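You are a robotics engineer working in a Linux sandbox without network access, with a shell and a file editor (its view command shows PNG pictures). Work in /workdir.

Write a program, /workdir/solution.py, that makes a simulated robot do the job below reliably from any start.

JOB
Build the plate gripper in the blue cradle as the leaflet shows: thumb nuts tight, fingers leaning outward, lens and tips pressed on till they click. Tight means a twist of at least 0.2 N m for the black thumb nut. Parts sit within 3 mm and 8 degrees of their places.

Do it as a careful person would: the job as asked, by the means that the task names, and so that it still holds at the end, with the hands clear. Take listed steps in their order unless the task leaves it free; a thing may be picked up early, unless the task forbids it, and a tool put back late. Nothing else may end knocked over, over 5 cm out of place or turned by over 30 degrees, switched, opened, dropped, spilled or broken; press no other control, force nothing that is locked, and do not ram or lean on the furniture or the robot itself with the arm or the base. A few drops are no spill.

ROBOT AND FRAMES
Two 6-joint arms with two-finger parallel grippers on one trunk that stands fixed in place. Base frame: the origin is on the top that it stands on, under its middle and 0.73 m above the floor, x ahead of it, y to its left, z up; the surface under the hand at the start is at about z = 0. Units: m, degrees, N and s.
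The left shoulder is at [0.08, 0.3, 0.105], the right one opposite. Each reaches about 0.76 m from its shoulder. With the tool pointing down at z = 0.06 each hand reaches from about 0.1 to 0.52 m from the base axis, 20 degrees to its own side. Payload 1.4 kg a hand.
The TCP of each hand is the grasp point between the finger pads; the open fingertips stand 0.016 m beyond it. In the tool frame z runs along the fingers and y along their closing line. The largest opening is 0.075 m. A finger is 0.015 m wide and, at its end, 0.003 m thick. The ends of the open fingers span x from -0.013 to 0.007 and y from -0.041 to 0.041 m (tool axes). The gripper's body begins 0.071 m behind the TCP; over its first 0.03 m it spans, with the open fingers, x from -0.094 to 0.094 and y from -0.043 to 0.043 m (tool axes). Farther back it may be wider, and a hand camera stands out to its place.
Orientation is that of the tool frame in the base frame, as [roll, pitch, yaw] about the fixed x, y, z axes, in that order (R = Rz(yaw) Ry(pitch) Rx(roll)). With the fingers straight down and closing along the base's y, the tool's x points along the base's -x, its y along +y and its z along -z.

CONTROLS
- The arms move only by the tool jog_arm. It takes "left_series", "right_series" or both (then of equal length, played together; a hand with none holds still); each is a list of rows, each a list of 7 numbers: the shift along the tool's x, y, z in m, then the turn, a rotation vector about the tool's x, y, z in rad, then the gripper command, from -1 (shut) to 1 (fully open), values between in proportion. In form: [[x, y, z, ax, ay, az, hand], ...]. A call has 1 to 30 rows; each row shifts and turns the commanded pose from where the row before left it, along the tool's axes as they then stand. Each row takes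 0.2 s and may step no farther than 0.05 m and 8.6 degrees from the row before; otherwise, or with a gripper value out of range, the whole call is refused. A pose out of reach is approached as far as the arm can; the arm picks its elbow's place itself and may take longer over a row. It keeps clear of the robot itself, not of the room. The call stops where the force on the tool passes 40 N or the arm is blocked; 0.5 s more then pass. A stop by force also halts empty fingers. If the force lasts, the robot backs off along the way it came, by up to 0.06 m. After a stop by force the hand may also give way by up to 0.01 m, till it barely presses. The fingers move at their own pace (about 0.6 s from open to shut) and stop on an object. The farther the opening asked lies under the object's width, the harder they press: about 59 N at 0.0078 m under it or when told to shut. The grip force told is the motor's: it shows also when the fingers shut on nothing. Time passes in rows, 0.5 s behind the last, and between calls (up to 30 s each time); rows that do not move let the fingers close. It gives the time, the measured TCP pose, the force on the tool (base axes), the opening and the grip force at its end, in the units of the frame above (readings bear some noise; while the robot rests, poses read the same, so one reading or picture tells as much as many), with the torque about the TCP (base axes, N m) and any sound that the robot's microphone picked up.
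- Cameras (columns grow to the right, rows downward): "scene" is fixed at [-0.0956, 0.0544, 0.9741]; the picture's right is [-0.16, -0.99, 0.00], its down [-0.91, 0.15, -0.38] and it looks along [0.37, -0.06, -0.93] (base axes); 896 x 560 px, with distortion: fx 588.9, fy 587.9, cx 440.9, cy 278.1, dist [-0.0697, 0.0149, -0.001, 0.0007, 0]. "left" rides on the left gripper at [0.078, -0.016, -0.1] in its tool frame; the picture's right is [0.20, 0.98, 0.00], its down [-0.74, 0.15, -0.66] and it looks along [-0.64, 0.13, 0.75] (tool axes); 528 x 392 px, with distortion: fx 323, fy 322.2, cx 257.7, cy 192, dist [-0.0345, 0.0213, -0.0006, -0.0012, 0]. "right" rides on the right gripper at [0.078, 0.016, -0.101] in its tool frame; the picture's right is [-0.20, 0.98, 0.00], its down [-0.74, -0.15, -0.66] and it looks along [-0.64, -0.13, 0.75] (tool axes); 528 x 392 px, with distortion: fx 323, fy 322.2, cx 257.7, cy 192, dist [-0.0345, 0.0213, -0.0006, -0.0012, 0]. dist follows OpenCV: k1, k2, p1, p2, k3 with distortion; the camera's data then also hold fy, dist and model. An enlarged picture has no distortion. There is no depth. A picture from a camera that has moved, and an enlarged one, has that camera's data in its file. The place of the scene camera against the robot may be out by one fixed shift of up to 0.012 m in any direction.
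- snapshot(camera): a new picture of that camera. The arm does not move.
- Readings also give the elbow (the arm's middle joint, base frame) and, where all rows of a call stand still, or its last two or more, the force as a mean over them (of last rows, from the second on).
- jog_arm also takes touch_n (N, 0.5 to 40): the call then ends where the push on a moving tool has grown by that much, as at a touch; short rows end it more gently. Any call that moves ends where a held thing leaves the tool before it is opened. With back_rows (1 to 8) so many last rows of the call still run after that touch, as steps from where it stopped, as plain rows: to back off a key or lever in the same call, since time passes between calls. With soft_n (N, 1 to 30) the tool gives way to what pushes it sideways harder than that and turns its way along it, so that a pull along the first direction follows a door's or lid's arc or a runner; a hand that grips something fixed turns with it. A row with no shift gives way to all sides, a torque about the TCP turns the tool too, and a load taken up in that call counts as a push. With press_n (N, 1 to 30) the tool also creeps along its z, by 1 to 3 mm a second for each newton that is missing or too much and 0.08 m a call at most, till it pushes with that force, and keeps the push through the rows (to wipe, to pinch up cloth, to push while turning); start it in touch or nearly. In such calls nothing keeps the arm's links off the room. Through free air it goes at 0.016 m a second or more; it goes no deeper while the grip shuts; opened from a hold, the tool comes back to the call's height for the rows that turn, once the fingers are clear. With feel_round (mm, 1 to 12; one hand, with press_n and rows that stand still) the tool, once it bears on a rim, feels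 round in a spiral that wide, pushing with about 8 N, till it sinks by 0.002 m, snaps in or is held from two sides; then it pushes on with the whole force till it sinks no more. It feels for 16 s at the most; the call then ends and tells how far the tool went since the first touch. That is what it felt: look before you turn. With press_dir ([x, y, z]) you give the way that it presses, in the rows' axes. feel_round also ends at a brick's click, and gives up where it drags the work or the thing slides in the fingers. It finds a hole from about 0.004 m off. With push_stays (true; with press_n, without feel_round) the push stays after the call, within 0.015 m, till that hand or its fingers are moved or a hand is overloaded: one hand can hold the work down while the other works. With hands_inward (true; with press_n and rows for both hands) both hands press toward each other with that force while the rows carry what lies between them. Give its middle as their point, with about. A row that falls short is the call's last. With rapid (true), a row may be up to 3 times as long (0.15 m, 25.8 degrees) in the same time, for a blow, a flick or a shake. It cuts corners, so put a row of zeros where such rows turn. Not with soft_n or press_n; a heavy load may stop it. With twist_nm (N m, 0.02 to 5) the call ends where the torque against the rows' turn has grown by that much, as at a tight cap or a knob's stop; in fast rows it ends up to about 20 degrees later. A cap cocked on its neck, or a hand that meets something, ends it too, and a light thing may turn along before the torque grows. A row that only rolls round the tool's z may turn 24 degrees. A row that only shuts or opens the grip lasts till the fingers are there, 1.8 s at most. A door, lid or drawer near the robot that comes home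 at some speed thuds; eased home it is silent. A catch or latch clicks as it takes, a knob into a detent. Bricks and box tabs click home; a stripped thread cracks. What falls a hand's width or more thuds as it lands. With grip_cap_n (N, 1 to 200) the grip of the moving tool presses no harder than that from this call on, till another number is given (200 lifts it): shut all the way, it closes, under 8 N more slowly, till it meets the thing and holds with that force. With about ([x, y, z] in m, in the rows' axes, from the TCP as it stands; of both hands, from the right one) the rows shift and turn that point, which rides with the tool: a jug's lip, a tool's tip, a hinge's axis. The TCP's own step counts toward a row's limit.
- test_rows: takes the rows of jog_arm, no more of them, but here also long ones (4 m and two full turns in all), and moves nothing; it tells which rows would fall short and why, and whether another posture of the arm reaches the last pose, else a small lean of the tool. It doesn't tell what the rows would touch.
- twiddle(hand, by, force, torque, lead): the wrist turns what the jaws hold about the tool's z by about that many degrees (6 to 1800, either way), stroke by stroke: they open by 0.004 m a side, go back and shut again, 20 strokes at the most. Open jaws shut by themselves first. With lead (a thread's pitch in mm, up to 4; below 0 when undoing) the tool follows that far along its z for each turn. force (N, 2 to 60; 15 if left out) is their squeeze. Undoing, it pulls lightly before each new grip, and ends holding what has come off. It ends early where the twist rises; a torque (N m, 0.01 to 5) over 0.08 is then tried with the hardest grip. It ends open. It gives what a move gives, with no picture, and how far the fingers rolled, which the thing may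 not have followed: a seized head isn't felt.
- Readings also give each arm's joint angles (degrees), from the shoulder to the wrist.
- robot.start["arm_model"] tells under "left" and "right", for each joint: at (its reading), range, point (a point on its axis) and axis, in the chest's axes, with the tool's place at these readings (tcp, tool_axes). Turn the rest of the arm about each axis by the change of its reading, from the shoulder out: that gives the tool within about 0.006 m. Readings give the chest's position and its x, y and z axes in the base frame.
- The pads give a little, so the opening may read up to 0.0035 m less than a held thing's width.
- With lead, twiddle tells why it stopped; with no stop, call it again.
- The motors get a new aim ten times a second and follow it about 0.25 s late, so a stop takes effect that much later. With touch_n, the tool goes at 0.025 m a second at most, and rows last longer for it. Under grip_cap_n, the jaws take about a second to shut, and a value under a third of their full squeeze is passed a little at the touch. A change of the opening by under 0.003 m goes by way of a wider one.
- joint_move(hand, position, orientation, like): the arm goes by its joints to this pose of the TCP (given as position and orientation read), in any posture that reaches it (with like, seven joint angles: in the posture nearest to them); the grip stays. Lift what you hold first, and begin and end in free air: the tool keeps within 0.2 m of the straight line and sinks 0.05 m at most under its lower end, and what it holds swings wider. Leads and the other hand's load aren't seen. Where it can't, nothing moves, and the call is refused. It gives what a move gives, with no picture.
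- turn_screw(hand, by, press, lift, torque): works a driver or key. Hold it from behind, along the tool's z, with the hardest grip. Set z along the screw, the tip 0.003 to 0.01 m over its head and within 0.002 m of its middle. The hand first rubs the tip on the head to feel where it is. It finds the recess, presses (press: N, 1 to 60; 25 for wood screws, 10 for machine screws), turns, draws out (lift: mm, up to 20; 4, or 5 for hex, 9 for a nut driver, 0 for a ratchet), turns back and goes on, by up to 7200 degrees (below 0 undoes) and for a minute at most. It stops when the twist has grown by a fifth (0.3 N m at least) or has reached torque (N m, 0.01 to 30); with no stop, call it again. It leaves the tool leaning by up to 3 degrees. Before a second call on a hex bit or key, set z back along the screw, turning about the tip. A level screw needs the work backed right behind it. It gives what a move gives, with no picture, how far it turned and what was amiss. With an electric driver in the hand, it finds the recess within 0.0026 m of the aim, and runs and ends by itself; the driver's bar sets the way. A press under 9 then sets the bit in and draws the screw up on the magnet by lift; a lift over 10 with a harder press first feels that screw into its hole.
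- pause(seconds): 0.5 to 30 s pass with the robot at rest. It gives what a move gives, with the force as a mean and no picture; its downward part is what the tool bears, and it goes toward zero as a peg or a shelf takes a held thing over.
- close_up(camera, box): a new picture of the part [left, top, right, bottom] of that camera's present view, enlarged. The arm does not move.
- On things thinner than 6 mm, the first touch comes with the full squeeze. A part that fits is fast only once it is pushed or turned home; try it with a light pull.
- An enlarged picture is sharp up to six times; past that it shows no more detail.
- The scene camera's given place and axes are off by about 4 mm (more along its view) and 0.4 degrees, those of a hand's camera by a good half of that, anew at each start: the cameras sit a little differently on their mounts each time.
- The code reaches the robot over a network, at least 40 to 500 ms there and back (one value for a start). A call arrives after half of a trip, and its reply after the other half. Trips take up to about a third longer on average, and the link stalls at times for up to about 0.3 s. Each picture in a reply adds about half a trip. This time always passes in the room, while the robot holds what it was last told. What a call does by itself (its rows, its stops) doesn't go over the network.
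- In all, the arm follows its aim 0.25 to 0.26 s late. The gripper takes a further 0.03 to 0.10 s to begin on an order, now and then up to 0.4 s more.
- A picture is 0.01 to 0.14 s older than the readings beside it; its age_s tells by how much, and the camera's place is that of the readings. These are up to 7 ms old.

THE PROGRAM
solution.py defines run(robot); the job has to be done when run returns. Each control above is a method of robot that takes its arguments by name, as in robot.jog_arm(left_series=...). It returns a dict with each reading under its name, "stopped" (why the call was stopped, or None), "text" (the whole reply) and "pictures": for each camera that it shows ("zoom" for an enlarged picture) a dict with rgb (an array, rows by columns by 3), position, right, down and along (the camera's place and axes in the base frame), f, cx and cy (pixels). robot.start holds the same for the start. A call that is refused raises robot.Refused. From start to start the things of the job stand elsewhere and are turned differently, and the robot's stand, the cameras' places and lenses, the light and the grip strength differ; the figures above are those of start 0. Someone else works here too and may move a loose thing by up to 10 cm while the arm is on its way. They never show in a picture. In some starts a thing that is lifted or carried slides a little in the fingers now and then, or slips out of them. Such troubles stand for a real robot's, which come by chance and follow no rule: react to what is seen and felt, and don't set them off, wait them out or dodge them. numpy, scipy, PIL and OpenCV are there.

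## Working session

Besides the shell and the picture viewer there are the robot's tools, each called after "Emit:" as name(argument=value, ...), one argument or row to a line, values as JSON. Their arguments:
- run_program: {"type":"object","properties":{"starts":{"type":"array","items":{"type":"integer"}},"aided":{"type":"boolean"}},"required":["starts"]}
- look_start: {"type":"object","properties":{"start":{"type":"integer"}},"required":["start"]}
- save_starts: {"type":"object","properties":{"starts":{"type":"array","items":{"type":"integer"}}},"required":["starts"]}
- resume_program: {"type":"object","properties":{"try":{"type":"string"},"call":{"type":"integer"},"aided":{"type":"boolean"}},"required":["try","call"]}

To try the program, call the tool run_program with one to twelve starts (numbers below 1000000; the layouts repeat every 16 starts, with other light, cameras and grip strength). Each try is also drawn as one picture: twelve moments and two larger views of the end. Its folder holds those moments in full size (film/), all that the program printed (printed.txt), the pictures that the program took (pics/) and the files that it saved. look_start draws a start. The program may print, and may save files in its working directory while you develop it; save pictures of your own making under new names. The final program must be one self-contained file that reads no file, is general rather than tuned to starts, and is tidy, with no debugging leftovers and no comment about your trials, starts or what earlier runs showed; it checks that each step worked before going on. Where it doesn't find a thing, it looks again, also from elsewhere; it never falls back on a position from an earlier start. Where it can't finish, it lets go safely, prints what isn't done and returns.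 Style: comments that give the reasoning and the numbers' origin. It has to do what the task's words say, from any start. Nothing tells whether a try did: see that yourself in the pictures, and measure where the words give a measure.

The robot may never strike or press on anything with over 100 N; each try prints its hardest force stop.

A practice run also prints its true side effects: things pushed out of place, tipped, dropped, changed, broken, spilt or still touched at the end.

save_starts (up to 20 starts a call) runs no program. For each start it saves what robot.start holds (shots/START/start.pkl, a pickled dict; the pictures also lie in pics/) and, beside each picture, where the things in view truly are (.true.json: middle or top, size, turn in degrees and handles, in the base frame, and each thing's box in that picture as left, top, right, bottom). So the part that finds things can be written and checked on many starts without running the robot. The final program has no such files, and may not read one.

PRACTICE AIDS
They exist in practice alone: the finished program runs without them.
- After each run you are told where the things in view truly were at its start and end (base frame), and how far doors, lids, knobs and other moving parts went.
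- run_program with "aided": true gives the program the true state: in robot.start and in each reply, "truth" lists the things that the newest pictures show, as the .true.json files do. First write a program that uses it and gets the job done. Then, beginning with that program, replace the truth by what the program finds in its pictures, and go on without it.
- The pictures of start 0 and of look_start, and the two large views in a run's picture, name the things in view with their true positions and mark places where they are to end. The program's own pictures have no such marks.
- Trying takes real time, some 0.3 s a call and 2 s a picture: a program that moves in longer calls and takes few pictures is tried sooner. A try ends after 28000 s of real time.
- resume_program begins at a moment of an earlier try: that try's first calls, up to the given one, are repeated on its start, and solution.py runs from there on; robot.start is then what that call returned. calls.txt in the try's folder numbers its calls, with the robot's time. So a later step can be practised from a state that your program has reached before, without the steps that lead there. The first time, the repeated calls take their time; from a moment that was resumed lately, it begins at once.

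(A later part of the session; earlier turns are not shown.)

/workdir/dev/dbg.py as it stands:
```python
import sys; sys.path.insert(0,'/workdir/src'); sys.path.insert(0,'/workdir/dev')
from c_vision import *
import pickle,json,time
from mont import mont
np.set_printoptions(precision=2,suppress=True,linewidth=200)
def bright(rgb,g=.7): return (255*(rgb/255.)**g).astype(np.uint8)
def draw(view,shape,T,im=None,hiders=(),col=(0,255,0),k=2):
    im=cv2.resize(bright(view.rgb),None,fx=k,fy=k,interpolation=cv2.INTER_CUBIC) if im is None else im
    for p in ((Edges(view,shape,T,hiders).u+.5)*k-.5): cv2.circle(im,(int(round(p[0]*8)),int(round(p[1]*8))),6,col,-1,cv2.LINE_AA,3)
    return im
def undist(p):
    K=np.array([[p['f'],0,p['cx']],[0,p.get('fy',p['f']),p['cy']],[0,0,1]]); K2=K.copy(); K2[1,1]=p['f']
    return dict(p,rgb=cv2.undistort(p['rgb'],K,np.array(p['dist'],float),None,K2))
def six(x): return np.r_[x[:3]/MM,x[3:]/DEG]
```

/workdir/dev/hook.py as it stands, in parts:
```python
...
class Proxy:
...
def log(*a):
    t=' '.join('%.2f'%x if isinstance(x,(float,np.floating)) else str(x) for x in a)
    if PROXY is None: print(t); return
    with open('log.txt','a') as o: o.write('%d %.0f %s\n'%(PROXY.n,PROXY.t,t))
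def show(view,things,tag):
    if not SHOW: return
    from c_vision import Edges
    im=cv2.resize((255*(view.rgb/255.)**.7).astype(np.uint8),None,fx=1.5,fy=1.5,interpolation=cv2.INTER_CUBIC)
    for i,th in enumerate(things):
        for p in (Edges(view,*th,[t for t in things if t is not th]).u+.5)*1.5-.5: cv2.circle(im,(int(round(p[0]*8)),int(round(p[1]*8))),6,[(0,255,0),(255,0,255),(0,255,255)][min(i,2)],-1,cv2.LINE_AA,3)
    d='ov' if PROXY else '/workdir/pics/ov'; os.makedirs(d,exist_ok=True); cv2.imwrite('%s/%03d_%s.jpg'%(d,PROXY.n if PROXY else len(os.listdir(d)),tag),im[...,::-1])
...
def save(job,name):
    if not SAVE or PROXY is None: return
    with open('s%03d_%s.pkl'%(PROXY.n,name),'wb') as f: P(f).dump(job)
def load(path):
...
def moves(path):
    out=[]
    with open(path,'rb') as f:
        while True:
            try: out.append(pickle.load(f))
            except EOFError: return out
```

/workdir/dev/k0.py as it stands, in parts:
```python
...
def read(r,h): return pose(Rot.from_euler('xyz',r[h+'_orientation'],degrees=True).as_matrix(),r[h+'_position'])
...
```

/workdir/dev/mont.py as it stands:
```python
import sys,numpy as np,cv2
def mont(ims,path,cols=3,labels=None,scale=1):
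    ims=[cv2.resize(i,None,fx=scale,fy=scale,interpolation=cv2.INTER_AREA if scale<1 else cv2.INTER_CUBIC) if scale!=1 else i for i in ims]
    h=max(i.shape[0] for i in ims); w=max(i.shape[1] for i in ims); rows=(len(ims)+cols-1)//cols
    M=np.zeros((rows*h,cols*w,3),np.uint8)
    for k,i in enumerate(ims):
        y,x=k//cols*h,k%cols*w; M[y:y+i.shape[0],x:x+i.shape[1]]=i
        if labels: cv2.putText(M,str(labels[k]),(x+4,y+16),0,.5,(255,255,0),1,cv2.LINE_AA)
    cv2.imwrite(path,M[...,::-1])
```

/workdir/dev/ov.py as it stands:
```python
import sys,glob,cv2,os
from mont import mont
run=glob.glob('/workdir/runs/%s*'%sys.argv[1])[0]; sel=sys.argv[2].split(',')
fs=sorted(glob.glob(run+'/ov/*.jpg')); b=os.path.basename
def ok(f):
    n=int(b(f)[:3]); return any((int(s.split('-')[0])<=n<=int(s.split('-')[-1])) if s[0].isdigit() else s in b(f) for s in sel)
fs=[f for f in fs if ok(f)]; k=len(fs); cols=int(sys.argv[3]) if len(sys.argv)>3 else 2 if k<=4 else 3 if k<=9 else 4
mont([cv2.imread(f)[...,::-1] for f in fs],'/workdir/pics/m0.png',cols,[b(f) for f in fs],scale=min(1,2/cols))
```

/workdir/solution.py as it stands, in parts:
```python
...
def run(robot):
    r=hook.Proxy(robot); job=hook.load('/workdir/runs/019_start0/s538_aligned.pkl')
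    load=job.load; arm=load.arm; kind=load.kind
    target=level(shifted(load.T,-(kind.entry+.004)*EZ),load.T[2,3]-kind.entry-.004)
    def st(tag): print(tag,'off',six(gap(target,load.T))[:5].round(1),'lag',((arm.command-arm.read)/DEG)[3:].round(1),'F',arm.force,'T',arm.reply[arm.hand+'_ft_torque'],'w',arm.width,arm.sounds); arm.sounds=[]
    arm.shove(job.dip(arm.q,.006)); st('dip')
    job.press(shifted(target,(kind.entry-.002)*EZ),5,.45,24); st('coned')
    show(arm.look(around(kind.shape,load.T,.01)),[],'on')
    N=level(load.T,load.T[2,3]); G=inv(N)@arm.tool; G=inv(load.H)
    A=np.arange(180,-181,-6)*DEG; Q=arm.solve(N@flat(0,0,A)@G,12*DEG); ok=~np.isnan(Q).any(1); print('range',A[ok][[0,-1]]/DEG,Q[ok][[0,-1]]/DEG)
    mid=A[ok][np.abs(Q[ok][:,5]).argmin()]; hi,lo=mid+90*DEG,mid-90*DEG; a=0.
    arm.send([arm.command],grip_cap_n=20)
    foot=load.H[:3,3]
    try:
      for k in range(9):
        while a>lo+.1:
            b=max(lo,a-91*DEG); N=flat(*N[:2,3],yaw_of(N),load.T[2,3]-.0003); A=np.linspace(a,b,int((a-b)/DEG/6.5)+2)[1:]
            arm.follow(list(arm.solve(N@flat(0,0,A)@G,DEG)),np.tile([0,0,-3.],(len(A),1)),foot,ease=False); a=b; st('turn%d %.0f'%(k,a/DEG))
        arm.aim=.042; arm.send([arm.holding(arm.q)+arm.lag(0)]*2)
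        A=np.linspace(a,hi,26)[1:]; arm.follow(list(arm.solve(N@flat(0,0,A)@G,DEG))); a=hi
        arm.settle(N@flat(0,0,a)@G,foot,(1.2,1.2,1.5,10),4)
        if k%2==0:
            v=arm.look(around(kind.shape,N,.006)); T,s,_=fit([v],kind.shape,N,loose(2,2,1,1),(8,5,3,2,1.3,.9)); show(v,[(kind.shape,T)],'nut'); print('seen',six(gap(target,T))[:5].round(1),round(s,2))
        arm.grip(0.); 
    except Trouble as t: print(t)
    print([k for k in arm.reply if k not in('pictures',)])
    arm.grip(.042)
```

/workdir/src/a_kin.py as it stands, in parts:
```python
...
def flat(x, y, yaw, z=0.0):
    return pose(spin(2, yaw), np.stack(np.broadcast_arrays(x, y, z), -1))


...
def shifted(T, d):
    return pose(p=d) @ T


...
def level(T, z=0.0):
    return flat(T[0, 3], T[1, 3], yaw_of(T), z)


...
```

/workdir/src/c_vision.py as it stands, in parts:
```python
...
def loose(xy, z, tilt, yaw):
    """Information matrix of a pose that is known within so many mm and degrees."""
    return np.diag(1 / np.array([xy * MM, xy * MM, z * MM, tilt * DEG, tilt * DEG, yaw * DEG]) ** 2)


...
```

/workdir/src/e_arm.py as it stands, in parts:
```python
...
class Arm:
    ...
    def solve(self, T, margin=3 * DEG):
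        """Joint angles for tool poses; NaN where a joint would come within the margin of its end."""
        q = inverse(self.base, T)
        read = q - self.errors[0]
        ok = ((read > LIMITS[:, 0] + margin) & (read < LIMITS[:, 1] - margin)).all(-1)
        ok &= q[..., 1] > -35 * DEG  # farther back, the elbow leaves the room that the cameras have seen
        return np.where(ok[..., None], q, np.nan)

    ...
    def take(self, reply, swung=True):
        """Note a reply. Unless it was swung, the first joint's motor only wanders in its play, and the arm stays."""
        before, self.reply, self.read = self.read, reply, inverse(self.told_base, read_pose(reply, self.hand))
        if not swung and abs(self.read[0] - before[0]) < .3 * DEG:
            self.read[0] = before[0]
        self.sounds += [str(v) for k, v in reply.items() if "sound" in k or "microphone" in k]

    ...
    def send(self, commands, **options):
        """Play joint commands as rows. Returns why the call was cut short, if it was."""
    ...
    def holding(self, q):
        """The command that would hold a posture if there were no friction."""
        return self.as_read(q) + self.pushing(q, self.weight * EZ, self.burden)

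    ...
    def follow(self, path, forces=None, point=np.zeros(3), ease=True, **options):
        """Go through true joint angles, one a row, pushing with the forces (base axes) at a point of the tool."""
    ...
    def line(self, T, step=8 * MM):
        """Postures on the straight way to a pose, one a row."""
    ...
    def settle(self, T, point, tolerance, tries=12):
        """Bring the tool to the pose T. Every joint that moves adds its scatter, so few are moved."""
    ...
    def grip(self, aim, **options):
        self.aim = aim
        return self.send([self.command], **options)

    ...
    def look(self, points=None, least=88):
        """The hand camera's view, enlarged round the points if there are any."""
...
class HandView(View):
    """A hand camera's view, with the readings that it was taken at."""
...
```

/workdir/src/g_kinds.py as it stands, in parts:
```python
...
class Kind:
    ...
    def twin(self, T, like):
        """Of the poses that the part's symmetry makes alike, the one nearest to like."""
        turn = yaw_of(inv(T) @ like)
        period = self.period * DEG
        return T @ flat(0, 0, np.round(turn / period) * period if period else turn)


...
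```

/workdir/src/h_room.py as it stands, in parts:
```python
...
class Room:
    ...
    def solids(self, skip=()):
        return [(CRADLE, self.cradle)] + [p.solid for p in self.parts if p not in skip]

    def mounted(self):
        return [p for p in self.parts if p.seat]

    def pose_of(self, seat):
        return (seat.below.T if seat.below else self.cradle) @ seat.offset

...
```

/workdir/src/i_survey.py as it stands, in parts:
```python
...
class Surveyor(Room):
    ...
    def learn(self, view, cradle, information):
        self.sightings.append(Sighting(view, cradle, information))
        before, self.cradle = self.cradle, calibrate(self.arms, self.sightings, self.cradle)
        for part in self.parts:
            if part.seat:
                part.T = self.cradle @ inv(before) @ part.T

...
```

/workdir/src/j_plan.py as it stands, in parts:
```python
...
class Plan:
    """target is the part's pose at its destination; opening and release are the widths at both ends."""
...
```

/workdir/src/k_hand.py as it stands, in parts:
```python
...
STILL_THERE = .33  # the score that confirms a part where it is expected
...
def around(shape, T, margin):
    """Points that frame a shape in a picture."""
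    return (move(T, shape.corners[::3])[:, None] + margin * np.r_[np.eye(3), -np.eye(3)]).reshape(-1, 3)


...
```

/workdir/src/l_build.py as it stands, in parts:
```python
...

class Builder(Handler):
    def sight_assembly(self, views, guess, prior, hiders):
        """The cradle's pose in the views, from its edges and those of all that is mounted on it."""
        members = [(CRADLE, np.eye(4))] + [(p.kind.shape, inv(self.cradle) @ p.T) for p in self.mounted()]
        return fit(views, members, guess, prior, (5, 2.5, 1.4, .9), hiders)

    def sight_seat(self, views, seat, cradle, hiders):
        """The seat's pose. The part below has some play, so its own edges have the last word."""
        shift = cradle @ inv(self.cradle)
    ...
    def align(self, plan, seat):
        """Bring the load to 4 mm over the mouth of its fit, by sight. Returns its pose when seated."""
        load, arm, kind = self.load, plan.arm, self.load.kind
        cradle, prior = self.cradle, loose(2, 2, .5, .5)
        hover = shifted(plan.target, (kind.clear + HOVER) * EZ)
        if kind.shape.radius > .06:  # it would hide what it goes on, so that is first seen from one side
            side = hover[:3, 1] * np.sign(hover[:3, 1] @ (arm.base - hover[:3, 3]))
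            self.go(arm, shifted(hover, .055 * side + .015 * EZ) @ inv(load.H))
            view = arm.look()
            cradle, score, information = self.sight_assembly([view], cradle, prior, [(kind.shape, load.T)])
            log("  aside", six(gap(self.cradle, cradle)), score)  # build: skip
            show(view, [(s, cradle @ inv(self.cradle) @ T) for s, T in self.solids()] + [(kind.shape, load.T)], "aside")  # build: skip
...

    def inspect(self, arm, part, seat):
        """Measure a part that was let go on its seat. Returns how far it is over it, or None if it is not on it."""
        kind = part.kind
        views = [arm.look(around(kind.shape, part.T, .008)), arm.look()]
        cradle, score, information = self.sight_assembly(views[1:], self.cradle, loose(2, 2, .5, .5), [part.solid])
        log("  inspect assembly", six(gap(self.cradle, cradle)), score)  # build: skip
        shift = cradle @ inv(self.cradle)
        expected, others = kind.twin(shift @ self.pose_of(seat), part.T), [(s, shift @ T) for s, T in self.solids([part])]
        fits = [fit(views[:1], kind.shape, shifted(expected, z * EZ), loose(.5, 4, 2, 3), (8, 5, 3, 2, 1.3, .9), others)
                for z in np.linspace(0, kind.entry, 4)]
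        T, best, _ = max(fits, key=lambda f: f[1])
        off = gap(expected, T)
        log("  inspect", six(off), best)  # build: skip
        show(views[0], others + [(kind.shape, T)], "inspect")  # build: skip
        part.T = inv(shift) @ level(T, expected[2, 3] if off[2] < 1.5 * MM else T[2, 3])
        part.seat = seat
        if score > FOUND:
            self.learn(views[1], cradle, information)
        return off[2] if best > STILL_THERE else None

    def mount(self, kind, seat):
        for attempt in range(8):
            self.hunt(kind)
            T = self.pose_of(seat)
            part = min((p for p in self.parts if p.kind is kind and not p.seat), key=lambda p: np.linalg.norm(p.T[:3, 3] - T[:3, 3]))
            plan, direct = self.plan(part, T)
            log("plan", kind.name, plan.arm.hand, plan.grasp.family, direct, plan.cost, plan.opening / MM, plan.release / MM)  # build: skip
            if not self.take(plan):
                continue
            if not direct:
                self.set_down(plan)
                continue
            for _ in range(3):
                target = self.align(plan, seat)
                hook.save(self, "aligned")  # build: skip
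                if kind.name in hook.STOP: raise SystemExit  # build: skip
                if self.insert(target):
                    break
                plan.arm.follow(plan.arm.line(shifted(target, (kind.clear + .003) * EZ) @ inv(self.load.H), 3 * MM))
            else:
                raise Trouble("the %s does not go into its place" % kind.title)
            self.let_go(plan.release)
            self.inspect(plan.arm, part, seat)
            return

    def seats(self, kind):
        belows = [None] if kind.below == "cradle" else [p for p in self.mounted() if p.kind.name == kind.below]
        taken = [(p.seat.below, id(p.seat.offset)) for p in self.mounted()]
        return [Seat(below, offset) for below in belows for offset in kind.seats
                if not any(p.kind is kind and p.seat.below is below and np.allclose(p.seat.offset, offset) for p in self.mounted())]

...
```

Emit:
resume_program(
  try="019_start0",
  call=538,
)

```text
start 0: the program crashed; ended at 1023 s after 4 calls; force stops 0; side effects: grip nut0 is still touched; picture: runs/021_start0/film.png
truly, at the start (base frame, m): drive motor middle [0.193, 0.126, 0.025], turned -164.0 degrees; gripper housing middle [0.323, 0.263, 0.02], turned -22.0 degrees; crank disc middle [0.406, 0.086, 0.008], turned 112.0 degrees; gripper cover middle [0.38, -0.088, 0.014], turned -82.0 degrees; jaw slider middle [0.472, -0.058, 0.017], turned -112.0 degrees; gripper finger middle [0.384, -0.281, 0.032], turned 104.0 degrees; jaw slider middle [0.386, -0.221, 0.017], turned -98.0 degrees; gripper finger middle [0.219, -0.21, 0.032], turned 161.0 degrees; lamp lens middle [0.18, -0.316, 0.009], turned 111.0 degrees; black thumb nut middle [0.322, 0.062, 0.008], turned -141.0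 degrees; finger tip middle [0.359, -0.383, 0.009], turned -60.0 degrees; black thumb nut middle [0.441, -0.275, 0.008], turned 70.0 degrees; finger tip middle [0.505, -0.144, 0.009], turned -67.0 degrees; leaflet middle [0.634, -0.12, 0.133], turned -90.0 degrees
truly, at the end (base frame, m): drive motor middle [0.295, -0.12, 0.033], turned -90.0 degrees; gripper housing middle [0.295, -0.12, 0.062], turned -90.0 degrees; gripper cover middle [0.295, -0.121, 0.08], turned -90.0 degrees; jaw slider middle [0.295, -0.145, 0.076], turned -90.0 degrees; gripper finger middle [0.384, -0.281, 0.032], turned 104.0 degrees; jaw slider middle [0.295, -0.097, 0.076], turned 90.0 degrees; gripper finger middle [0.219, -0.21, 0.032], turned 161.0 degrees; lamp lens middle [0.18, -0.316, 0.009], turned 111.0 degrees; black thumb nut middle [0.298, -0.046, 0.09], turned -158.0 degrees; finger tip middle [0.359, -0.383, 0.009], turned -60.0 degrees; black thumb nut middle [0.441, -0.275, 0.008], turned 70.0 degrees; leaflet middle [0.634, -0.12, 0.133], turned -90.0 degrees; standard vial middle [0.285, -0.74, 0.033], turned -90.0 degrees; standard vial middle [0.325, -0.74, 0.033], turned -90.0 degrees; teach pin middle [0.365, -0.74, 0.03], turned -90.0 degrees; level probe middle [0.405, -0.74, 0.03], turned -90.0 degrees
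dip off [ 1.6  0.3 12.9  1.5 -0.6] lag [-0.2  0.1 -0.2] F [-1.9  4.2 -0.7] T [-0.01, -0.04, 0.01] w 0.0239 []
coned off [ 0.5  1.5 11.9 -0.5 -0.3] lag [-0.1  0.1  0.1] F [ 1.  -0.9  3.1] T [0.01, 0.01, 0.02] w 0.0239 []
Traceback (most recent call last):
  File "solution.py", line 13, in run
    A=np.arange(180,-181,-6)*DEG; Q=arm.solve(N@flat(0,0,A)@G,12*DEG); ok=~np.isnan(Q).any(1); print('range',A[ok][[0,-1]]/DEG,Q[ok][[0,-1]]/DEG)
                                                                                                             ~~~~~^^^^^^^^
IndexError: index 0 is out of bounds for axis 0 with size 0
```

```bash
cd /workdir; ls runs/019_start0/pics | grep png | tr '\n' ' '; sed -n '450,456p' runs/019_start0/calls.txt | cut -c1-150; cat runs/019_start0/pics/233_zoom.json | head -c 600
```

```text
233_zoom.png 236_zoom.png 237_zoom.png 248_zoom.png 251_zoom.png 252_zoom.png 265_zoom.png 274_zoom.png 275_zoom.png 281_zoom.png 282_zoom.png 287_zoom.png 291_zoom.png 292_zoom.png 305_zoom.png 319_zoom.png 333_zoom.png 347_zoom.png 366_zoom.png 367_zoom.png 369_zoom.png 370_zoom.png 384_zoom.png 387_zoom.png 388_zoom.png 401_zoom.png 415_zoom.png 428_zoom.png 442_zoom.png 460_zoom.png 461_zoom.png 463_zoom.png 469_zoom.png 470_zoom.png 472_zoom.png 473_zoom.png 482_zoom.png 484_zoom.png 486_zoom.png 495_zoom.png 506_zoom.png 507_zoom.png 510_zoom.png 511_zoom.png 524_zoom.png 527_zoom.png 528_zoom.png 541_zoom.png 554_zoom.png 568_zoom.png 581_zoom.png 450 865.5 s jog_arm
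451 866.8 s jog_arm
452 869.4 s jog_arm
453 869.7 s close_up
454 870.1 s close_up
455 880.5 s jog_arm
456 885.6 s jog_arm
{"position": [0.284, -0.0102, 0.183], "right": [0.9852, 0.1653, -0.046], "down": [0.1301, -0.545, 0.8282], "along": [0.1119, -0.8219, -0.5585], "f": 318.2, "cx": 256.7, "cy": 192.0, "age_s": 0.054}
```

```bash
cd /workdir/dev; cat >> dbg.py <<'E'
def pic(run,n):
    import glob
    f=glob.glob('/workdir/runs/%s*/pics/%03d_zoom.png'%(run,n))[0]; p=json.load(open(f[:-3]+'json')); p['rgb']=cv2.imread(f)[...,::-1].copy(); return p
E
cat > d4.py <<'E'
from t0 import *
from l_build import *
job=hook.load('/workdir/runs/019_start0/s454_cover.pkl'); arm=job.arms[1]
for p in job.mounted(): print(p.kind.name,six(gap(job.cradle,p.T)))
cover=[p for p in job.parts if p.kind.name=='cover'][0]; cover.T=job.pose_of(cover.seat)
views=[HandView(arm,pic('019',n)) for n in (506,507)]
ims=[]
for with_cover in (0,1):
  seat=cover.seat
  if not with_cover: cover.seat=None
  for vs in (views[1:],views):
    T,s,_=job.sight_assembly(vs,job.cradle,loose(2,2,.5,.5),[] if with_cover else [cover.solid]); print(with_cover,len(vs),six(gap(job.cradle,T)),s)
  cover.seat=seat
  im=None; v=views[1]; S=[(sh,T@inv(job.cradle)@U) for sh,U in [(CRADLE,job.cradle)]+[p.solid for p in job.mounted()]]
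  for x in S: im=draw(v,*x,im,[y for y in S if y is not x],k=3)
  ims.append(im[:700,200:1400])
mont(ims,'/workdir/pics/m0.png',1)
E
python d4.py
```

```text
slider [-0.74 23.4  58.98  0.15 -0.01 -0.5 ]
slider [ -0.34 -24.96  59.01  -0.23  -0.6  179.66]
disc [ 0.1  -0.37 50.    0.1   0.15  1.05]
housing [-0.27 -0.81 42.   -0.04 -0.18 -0.01]
cover [-0.79 -0.85 68.02  0.11 -1.06  0.11]
motor [-0.57 -0.07  8.   -0.07  0.05  0.39]
0 1 [ 0.44 -0.75 -1.   -0.07  0.79 -0.24] 0.5579341129135414
0 2 [ 0.45 -0.71 -1.15 -0.1   0.89 -0.28] 0.5655515863065227
1 1 [ 0.45 -0.81  0.09 -0.03  0.52 -0.16] 0.5930053779650194
1 2 [ 0.45 -0.78  0.06 -0.03  0.55 -0.16] 0.5860912515381119
```

View /workdir/pics/m0.png

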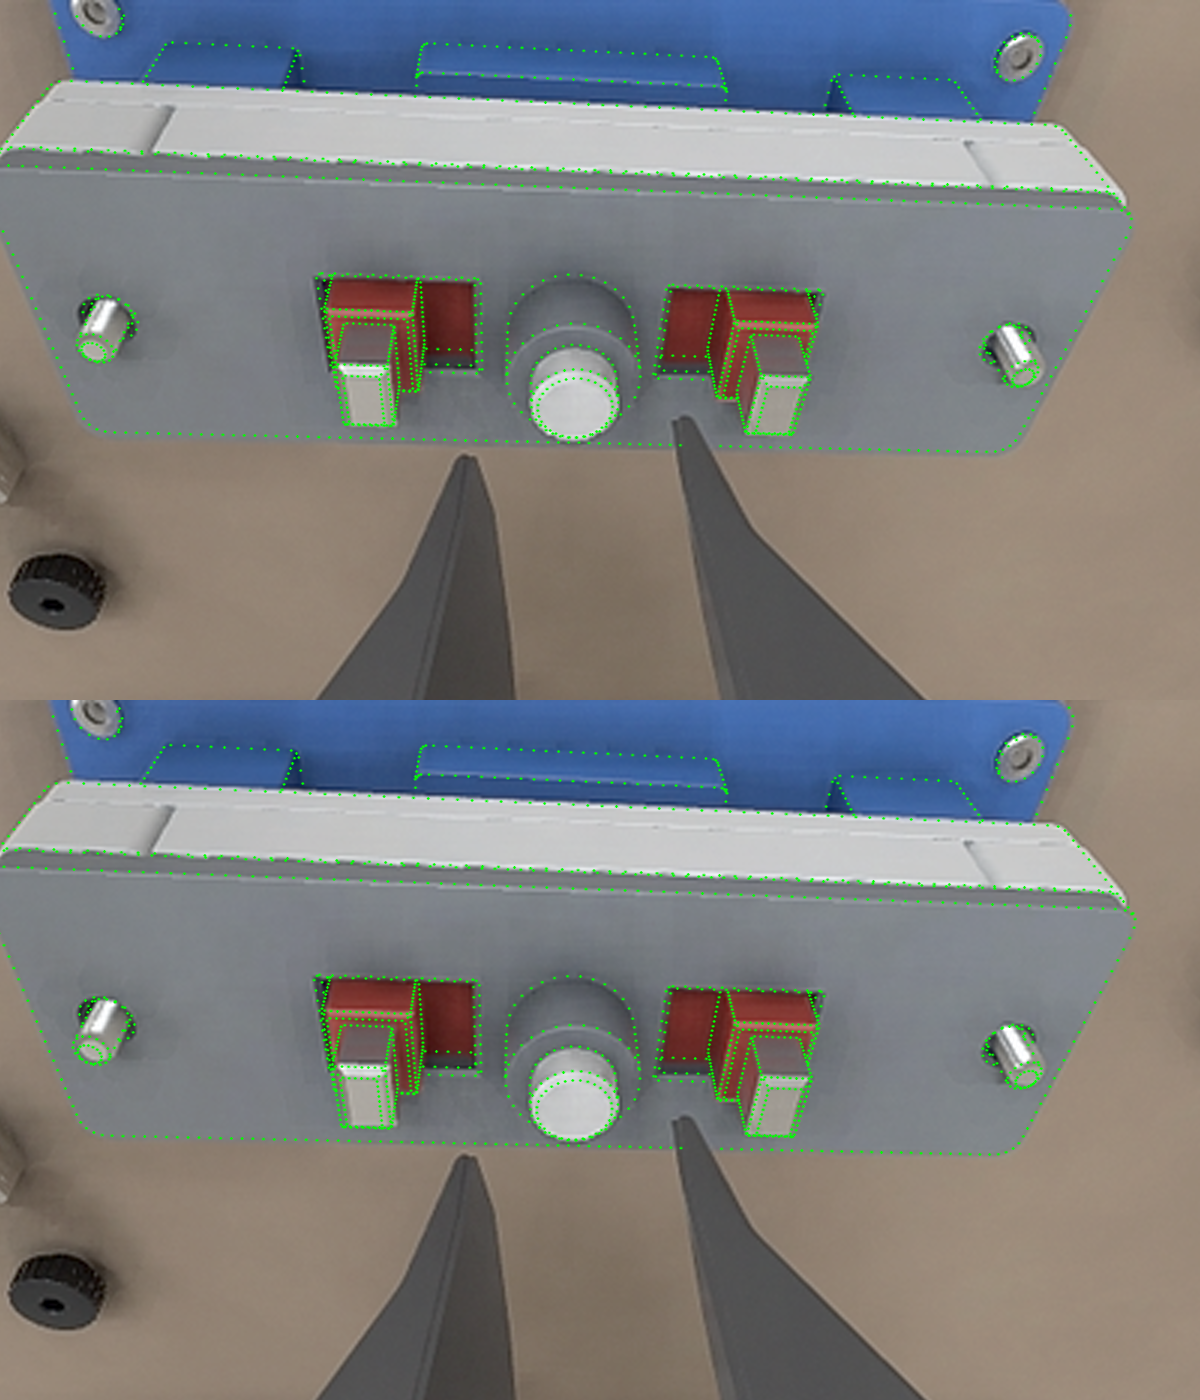

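```bash
cd /workdir; python - <<'E'
import re
s=open('src/l_build.py').read()
a=s.index('    def inspect('); b=s.index('    def mount(')
s=s[:a]+'''    def inspect(self, arm, part, seat):
        """Measure a part that was let go on its seat, and note it as mounted if it sits there."""
        kind = part.kind
        part.T, part.seat = kind.twin(self.pose_of(seat), part.T), seat
        views = [arm.look(around(kind.shape, part.T, .008)), arm.look()]
        cradle, score, information = self.sight_assembly(views, self.cradle, ASSEMBLY, [])
        log("  inspect assembly", six(gap(self.cradle, cradle)), score)  # build: skip
        shift = cradle @ inv(self.cradle)
        expected, others = shift @ part.T, [(shape, shift @ T) for shape, T in self.solids([part])]
        T, seated, _ = fit(views[:1], kind.shape, expected, loose(.7, .2, .3, 2), (5, 3, 2, 1.3, .9), others)
        U, raised, _ = max((fit(views[:1], kind.shape, shifted(expected, z * EZ), loose(.5, 2, 2, 3), hiders=others)
                            for z in np.linspace(.003, kind.entry, 4)), key=lambda f: f[1])
        log("  inspect", six(gap(expected, T)), seated, six(gap(expected, U)), raised)  # build: skip
        show(views[0], others + [(kind.shape, T)], "inspect")  # build: skip
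        part.T = level(inv(shift) @ T, part.T[2, 3])
        if score > FOUND:
            self.learn(views[1], cradle, information)
        return seated > STILL_THERE and (raised < seated + .05 or U[2, 3] - expected[2, 3] < .002)

'''+s[b:]
s=s.replace('cradle, prior = self.cradle, loose(2, 2, .5, .5)','cradle, prior = self.cradle, ASSEMBLY')
s=s.replace('class Builder(Handler):','ASSEMBLY = loose(2, 1, .3, .4)  # how well a calibrated arm knows where the cradle is\n\n\nclass Builder(Handler):')
open('src/l_build.py','w').write(s)
s=open('solution.py').read()
s=s.replace("""    target=level(shifted(load.T,-(kind.entry+.004)*EZ),load.T[2,3]-kind.entry-.004)
""","""    for p in job.mounted(): p.T=level(p.T,job.pose_of(p.seat)[2,3])
    seat=job.seats(kind)[0]; seat=min(job.seats(kind),key=lambda s:np.linalg.norm(job.pose_of(s)[:3,3]-load.T[:3,3]))
    arm.follow(arm.line(shifted(arm.tool,.012*EZ)))
    target=job.align(Plan(0,arm,load.part,None,0,kind.twin(job.pose_of(seat),load.T),0),seat)
""").replace('12*DEG','4*DEG').replace("hi,lo=mid+90*DEG,mid-90*DEG","hi,lo=min(mid+90*DEG,A[ok][0]),max(mid-90*DEG,A[ok][-1])")
s=s.replace("arm.send([arm.command],grip_cap_n=20)","hook.save(job,'on'); arm.send([arm.command],grip_cap_n=20)")
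open('solution.py','w').write(s)
E
```

```text
(no output)
```

Emit:
resume_program(
  try="019_start0",
  call=538,
)

```text
start 0: the program ran to its end; ended at 1220 s after 77 calls; force stops 0; side effects: none; picture: runs/022_start0/film.png
truly, at the start (base frame, m): drive motor middle [0.193, 0.126, 0.025], turned -164.0 degrees; gripper housing middle [0.323, 0.263, 0.02], turned -22.0 degrees; crank disc middle [0.406, 0.086, 0.008], turned 112.0 degrees; gripper cover middle [0.38, -0.088, 0.014], turned -82.0 degrees; jaw slider middle [0.472, -0.058, 0.017], turned -112.0 degrees; gripper finger middle [0.384, -0.281, 0.032], turned 104.0 degrees; jaw slider middle [0.386, -0.221, 0.017], turned -98.0 degrees; gripper finger middle [0.219, -0.21, 0.032], turned 161.0 degrees; lamp lens middle [0.18, -0.316, 0.009], turned 111.0 degrees; black thumb nut middle [0.322, 0.062, 0.008], turned -141.0 degrees; finger tip middle [0.359, -0.383, 0.009], turned -60.0 degrees; black thumb nut middle [0.441, -0.275, 0.008], turned 70.0 degrees; finger tip middle [0.505, -0.144, 0.009], turned -67.0 degrees; leaflet middle [0.634, -0.12, 0.133], turned -90.0 degrees
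truly, at the end (base frame, m): gripper housing middle [0.295, -0.12, 0.062], turned -90.0 degrees; gripper cover middle [0.294, -0.12, 0.08], turned -90.0 degrees; jaw slider middle [0.294, -0.144, 0.076], turned -90.0 degrees; gripper finger middle [0.384, -0.281, 0.032], turned 104.0 degrees; jaw slider middle [0.294, -0.097, 0.076], turned 90.0 degrees; gripper finger middle [0.219, -0.21, 0.032], turned 161.0 degrees; lamp lens middle [0.18, -0.316, 0.009], turned 111.0 degrees; black thumb nut middle [0.295, -0.042, 0.083], turned 170.0 degrees; finger tip middle [0.359, -0.383, 0.009], turned -60.0 degrees; black thumb nut middle [0.441, -0.275, 0.008], turned 70.0 degrees; leaflet middle [0.634, -0.12, 0.133], turned -90.0 degrees; standard vial middle [0.285, -0.74, 0.033], turned -90.0 degrees; standard vial middle [0.325, -0.74, 0.033], turned -90.0 degrees; teach pin middle [0.365, -0.74, 0.03], turned -90.0 degrees; level probe middle [0.405, -0.74, 0.03], turned -90.0 degrees; solvent bottle middle [0.445, -0.74, 0.036], turned -90.0 degrees
 -0.5] lag [1.  1.2 1.4] F [ 3.7 -2.8  3.3] T [0.07, 0.09, 0.05] w 0.0243 []
seen [-3.2 -2.3  8.2  0.3  0.2] 0.58
turn1 -1 off [-0.1 -1.   7.4 -0.9  0.1] lag [-0.1  0.3  1.1] F [ 2.1 -3.   2.4] T [-0.06, 0.09, 0.03] w 0.0243 []
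turn1 -84 off [-0.7 -0.8  7.1 -0.6 -0.5] lag [1.1 0.7 1.3] F [ 3.2 -3.5  4.3] T [0.06, 0.12, 0.06] w 0.0244 []
turn2 -1 off [-0.1 -0.3  6.4 -0.9  0.1] lag [-0.   0.3  0.9] F [ 1.8 -0.8  1.7] T [-0.06, -0.04, 0.01] w 0.024 []
turn2 -84 off [-0.2 -0.3  5.9 -0.3 -0.3] lag [0.9 0.9 1.2] F [ 2.9 -4.3  3.8] T [0.03, 0.07, 0.05] w 0.0241 []
seen [ 2.3  2.3  7.3 -0.7  0.3] 0.12
turn3 -1 off [ 0.5 -1.9  3.7 -1.2 -0. ] lag [0.3 0.3 1.3] F [ 3.3 -3.2  3.7] T [0.0, 0.12, 0.06] w 0.0244 []
turn3 -84 off [-2.  -1.1  3.9 -1.  -0.7] lag [1.7 0.4 1.1] F [ 3.2 -4.   3.5] T [0.05, 0.14, 0.06] w 0.0248 []
turn4 -1 off [ 0.  -0.5  2.4 -0.8  0.3] lag [-0.2  0.2  1.1] F [ 2.2 -2.7  2.8] T [0.02, 0.06, 0.05] w 0.0246 []
turn4 -84 off [-0.6 -0.7  2.2 -0.2 -0.6] lag [1.3 1.1 1.5] F [ 1.8 -3.1  2.7] T [0.0, -0.01, 0.07] w 0.0246 []
seen [-4.4 -2.4  6.3  0.2  0.4] 0.58
turn5 -1 off [-0.1 -1.   0.9 -1.3 -0.2] lag [0.9 0.4 1.4] F [ 3.7 -2.8  5. ] T [-0.03, 0.13, 0.05] w 0.0248 []
turn5 -84 off [-1.2 -0.7  0.6 -0.7 -0.5] lag [1.3 0.6 1.3] F [ 3.4 -2.4  3.4] T [0.01, 0.06, 0.07] w 0.0248 []
turn6 -1 off [ 0.1 -1.2  0.1 -1.1  0.2] lag [0.2 0.2 1.4] F [ 2.2 -1.1  0.8] T [-0.07, 0.03, 0.05] w 0.0247 []
turn6 -84 off [-1.6 -0.7  0.6 -0.8 -0.7] lag [1.7 0.6 1.3] F [ 2.9 -4.1  4.4] T [0.05, 0.13, 0.05] w 0.0247 []
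seen [-4.1 -2.   5.3  0.4  0.5] 0.6
turn7 -1 off [-0.9 -1.1 -0.7 -1.  -0. ] lag [0.3 0.5 1.7] F [ 0.8 -0.1 -0.3] T [-0.06, 0.05, 0.04] w 0.0244 []
turn7 -84 off [-1.9 -1.  -0.4 -0.7 -0.6] lag [1.6 0.7 1.5] F [ 2.5 -3.   4.5] T [0.18, 0.15, 0.05] w 0.0245 []
turn8 -1 off [-0.3 -0.4 -1.9 -1.2 -0.2] lag [1.  0.4 1.5] F [ 2.4 -0.6 -0.3] T [0.0, 0.07, 0.04] w 0.0246 []
turn8 -84 off [-1.2  0.1 -1.7 -0.7 -0.8] lag [2.1 0.7 1.3] F [ 2.  -4.4  4.6] T [0.16, 0.14, 0.06] w 0.0246 []
seen [-2.8 -1.5  3.7  0.6 -0.1] 0.53
['stopped', 'text', 'time_s', 'left_position', 'left_orientation', 'left_wrist_force', 'left_mean force', 'left_ft_torque', 'left_grip_width', 'left_finger_force', 'left_joint angles', 'left_elbow', 'right_position', 'right_orientation', 'right_wrist_force', 'right_mean force', 'right_ft_torque', 'right_grip_width', 'right_finger_force', 'right_joint angles', 'right_elbow', "left joints allow a turn about the tool's z of", 'chest position', 'chest axes']
```

```bash
cd /workdir; head -8 runs/022_start0/printed.txt | cut -c1-170; grep -v trim runs/022_start0/log.txt | cut -c1-120 | head -20; ls runs/022_start0/*.pkl; tail -3 runs/022_start0/calls.txt; cd dev; python ov.py 022 0-999 4
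```

```text
dip off [-0.7  0.7  5.8  0.2  0.5] lag [-0.3  0.1  0.1] F [ 0.2  1.  -1.6] T [-0.07, 0.09, 0.0] w 0.0239 []
coned off [-0.3  1.2  6.   0.   0.5] lag [-0.2  0.   0.1] F [ 2.6 -2.8  2.4] T [-0.04, 0.09, 0.01] w 0.0239 []
range [  90. -102.] [[-51.74  35.65  62.43  81.67  -6.09 -79.73]
 [-57.16  31.86  68.44  80.63   6.03 106.88]]
turn0 -84 off [ 0.3  0.   5.6 -0.1 -0.5] lag [1.  1.2 1.4] F [ 3.7 -2.8  3.3] T [0.07, 0.09, 0.05] w 0.0243 []
seen [-3.2 -2.3  8.2  0.3  0.2] 0.58
turn1 -1 off [-0.1 -1.   7.4 -0.9  0.1] lag [-0.1  0.3  1.1] F [ 2.1 -3.   2.4] T [-0.06, 0.09, 0.03] w 0.0243 []
turn1 -84 off [-0.7 -0.8  7.1 -0.6 -0.5] lag [1.1 0.7 1.3] F [ 3.2 -3.5  4.3] T [0.06, 0.12, 0.06] w 0.0244 []
542 1017 load [ 2.55 -4.36  0.25 -2.83 -0.18  0.34] 0.49 0.51
542 1017   assembly [0.5  1.17 0.95 0.51 0.69 0.18] 0.45
542 1017   below [-0.14  0.37 -0.03  0.18  0.24 -0.05] 0.72
542 1017   off [ 0.33 -5.09  2.03 -1.9   0.18  0.12]
544 1021 load [ 0.06 -0.03 -0.03  0.07 -0.17  0.06] 0.48 0.51
544 1021   assembly [1.28 1.05 1.02 0.51 0.81 0.15] 0.44
544 1021   below [-0.49  0.08 -0.03 -0.07  0.52  0.27] 0.75
544 1021   off [-0.21  0.31  0.84 -0.44 -0.01  0.16]
546 1030   pressed [-0.14  1.22 -2.76  0.19  0.48 -1.02] [-2.2  3.5  3. ] []
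runs/022_start0/moves.pkl
runs/022_start0/s548_on.pkl
613 1215.8 s close_up
614 1218.2 s jog_arm
615 1219.4 s jog_arm
```

View /workdir/pics/m0.png

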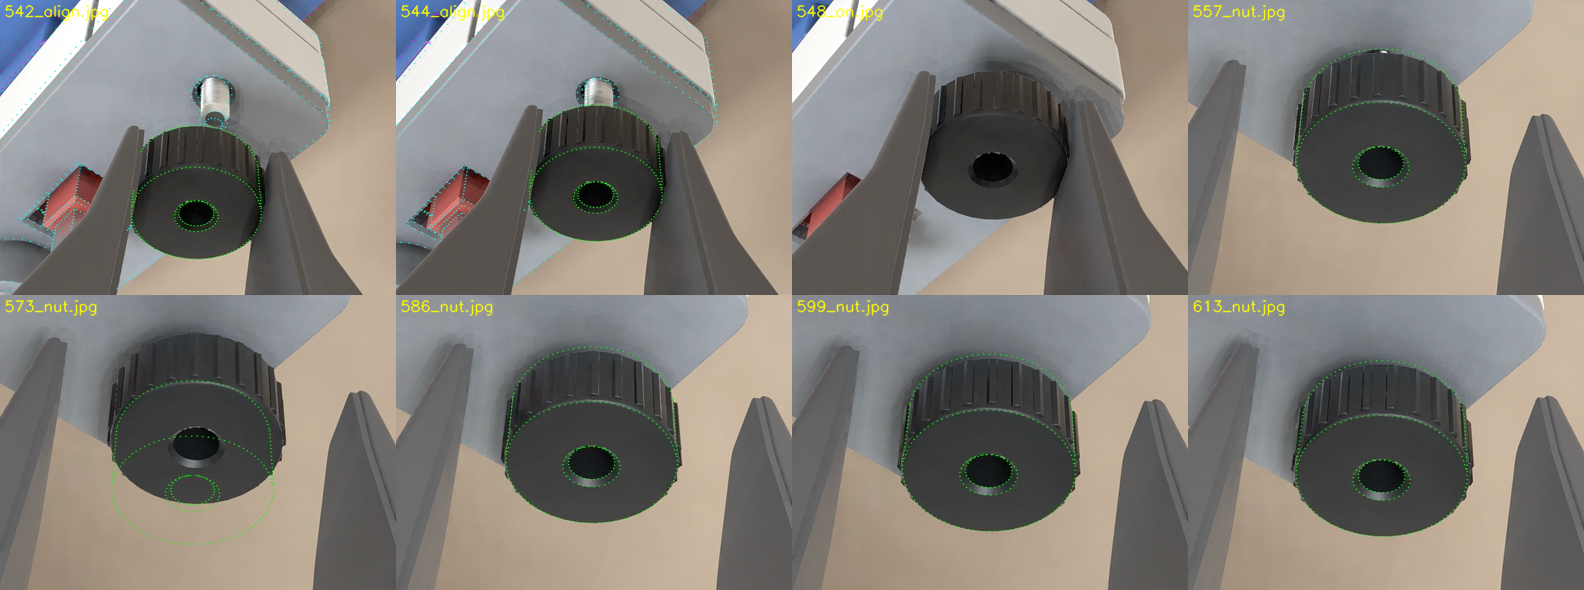

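```bash
cd /workdir; grep -e ' load' runs/019_start0/log.txt | tail -5 | cut -c1-120; cd dev; python ov.py 019 455-540 4
```

```text
474 913 load [ 0.04  0.09 -0.    0.26 -0.02 -0.11] 0.48 0.51
487 935 load [ 0.02 -0.03 -0.05  0.13  0.08  0.01] 0.50 0.51
500 956 load [ 0.01 -0.02 -0.04  0.15  0.   -0.08] 0.49 0.51
513 977 load [-0.    0.01 -0.03 -0.09  0.06 -0.05] 0.51 0.51
526 997 load [ 0.    0.04  0.    0.09  0.04 -0.09] 0.49 0.51
```

View /workdir/pics/m0.png

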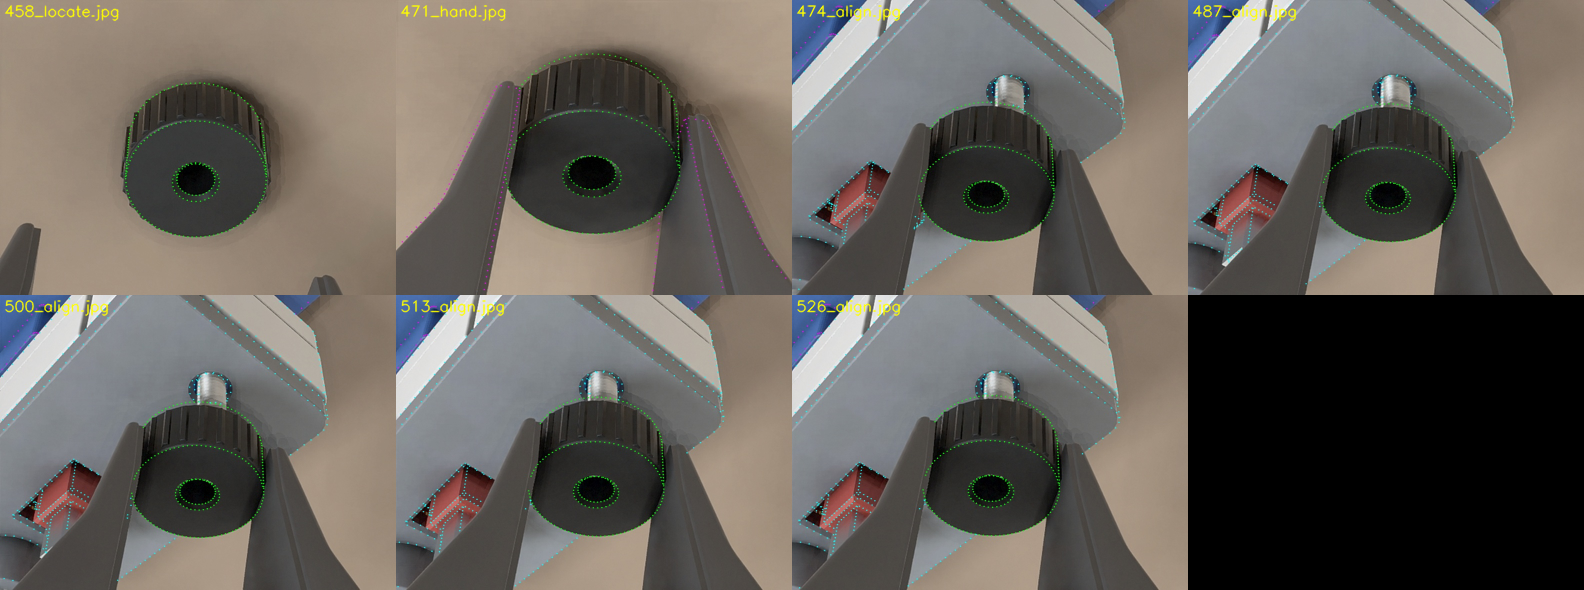

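```bash
cd /workdir; cat > solution.py <<'E'
import sys; sys.path[:0]=['/workdir/src','/workdir/dev']
from l_build import *
import hook,time,traceback
def run(robot):
    r=hook.Proxy(robot); job=hook.load('/workdir/runs/022_start0/s548_on.pkl'); r.n=615
    load=job.load; arm=load.arm; kind=load.kind
    seat=min(job.seats(kind),key=lambda s:np.linalg.norm(job.pose_of(s)[:3,3]-load.T[:3,3]))
    target=level(load.T,job.pose_of(seat)[2,3]); G=inv(load.H); foot=load.H[:3,3]
    arm.command=hook.moves('/workdir/runs/022_start0/moves.pkl')[-1]['path'][-1]; arm.take(robot.start); arm.aim=.042
    def st(tag): log(tag,'off',six(gap(target,load.T))[:3].round(1),'q6 %.1f'%(arm.read[5]/DEG),'lag',((arm.command-arm.read)/DEG)[3:].round(1),'F',arm.force,'T',arm.reply[arm.hand+'_ft_torque'],'w',arm.width,arm.sounds); arm.sounds=[]
    hi,lo=90*DEG,-84*DEG; z=.0026; tight=False
    for k in range(9):
        N=shifted(target,z*EZ)
        if k: arm.follow(list(arm.solve(N@flat(0,0,np.linspace(lo,hi,26)[1:])@G,DEG)))
        arm.settle(N@flat(0,0,hi)@G,foot,(1.5,1.2,2,10),4)
        arm.grip(0.); st('gripped'); N=level(load.T,load.T[2,3]); A=np.linspace(0,lo-hi,27)[1:]
        try: arm.follow(list(arm.solve(N@flat(0,0,A)@G,DEG)),np.tile([0,0,-2.],(len(A),1)),foot,ease=False,twist_nm=.12)
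        except Trouble as t: log(t); st('stop'); tight=True; break
        st('turned'); z=max(z-.0005,0)
        arm.aim=.042; arm.send([arm.holding(arm.q)+arm.lag(0)]*2)
    hook.save(job,'snug')
    def creep(step,n):
        N=level(load.T,load.T[2,3]); G2=inv(N)@arm.tool
        for i in range(1,n+1):
            q=arm.solve(N@flat(0,0,-i*step*DEG)@G2,DEG); arm.send([arm.holding(q)+arm.lag(np.eye(6)[5])]*3); st('step%d'%i)
            if any('crack' in str(v) for v in arm.reply.values() if isinstance(v,str)): log(arm.reply['text']); break
    creep(1.5,8)
    arm.send([arm.holding(arm.q)]*2,grip_cap_n=200); arm.send([arm.command]*6)
    creep(1.5,14)
    arm.aim=.042; arm.send([arm.holding(arm.q)+arm.lag(0)]*2)
E
```

```text
(no output)
```

Emit:
resume_program(
  try="022_start0",
  call=615,
)

```text
start 0: the program ran to its end; ended at 1351 s after 55 calls; force stops 0; side effects: none; picture: runs/023_start0/film.png
truly, at the start (base frame, m): drive motor middle [0.193, 0.126, 0.025], turned -164.0 degrees; gripper housing middle [0.323, 0.263, 0.02], turned -22.0 degrees; crank disc middle [0.406, 0.086, 0.008], turned 112.0 degrees; gripper cover middle [0.38, -0.088, 0.014], turned -82.0 degrees; jaw slider middle [0.472, -0.058, 0.017], turned -112.0 degrees; gripper finger middle [0.384, -0.281, 0.032], turned 104.0 degrees; jaw slider middle [0.386, -0.221, 0.017], turned -98.0 degrees; gripper finger middle [0.219, -0.21, 0.032], turned 161.0 degrees; lamp lens middle [0.18, -0.316, 0.009], turned 111.0 degrees; black thumb nut middle [0.322, 0.062, 0.008], turned -141.0 degrees; finger tip middle [0.359, -0.383, 0.009], turned -60.0 degrees; black thumb nut middle [0.441, -0.275, 0.008], turned 70.0 degrees; finger tip middle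 [0.505, -0.144, 0.009], turned -67.0 degrees; leaflet middle [0.634, -0.12, 0.133], turned -90.0 degrees
truly, at the end (base frame, m): gripper housing middle [0.295, -0.12, 0.062], turned -90.0 degrees; gripper cover middle [0.294, -0.12, 0.08], turned -90.0 degrees; jaw slider middle [0.294, -0.144, 0.076], turned -90.0 degrees; gripper finger middle [0.384, -0.281, 0.032], turned 104.0 degrees; jaw slider middle [0.294, -0.097, 0.076], turned 90.0 degrees; gripper finger middle [0.219, -0.21, 0.032], turned 161.0 degrees; lamp lens middle [0.18, -0.316, 0.009], turned 111.0 degrees; black thumb nut middle [0.296, -0.042, 0.081], turned 173.0 degrees; finger tip middle [0.359, -0.383, 0.009], turned -60.0 degrees; black thumb nut middle [0.441, -0.275, 0.008], turned 70.0 degrees; leaflet middle [0.634, -0.12, 0.133], turned -90.0 degrees; standard vial middle [0.285, -0.74, 0.033], turned -90.0 degrees; standard vial middle [0.325, -0.74, 0.033], turned -90.0 degrees; teach pin middle [0.365, -0.74, 0.03], turned -90.0 degrees; level probe middle [0.405, -0.74, 0.03], turned -90.0 degrees; solvent bottle middle [0.445, -0.74, 0.036], turned -90.0 degrees
```

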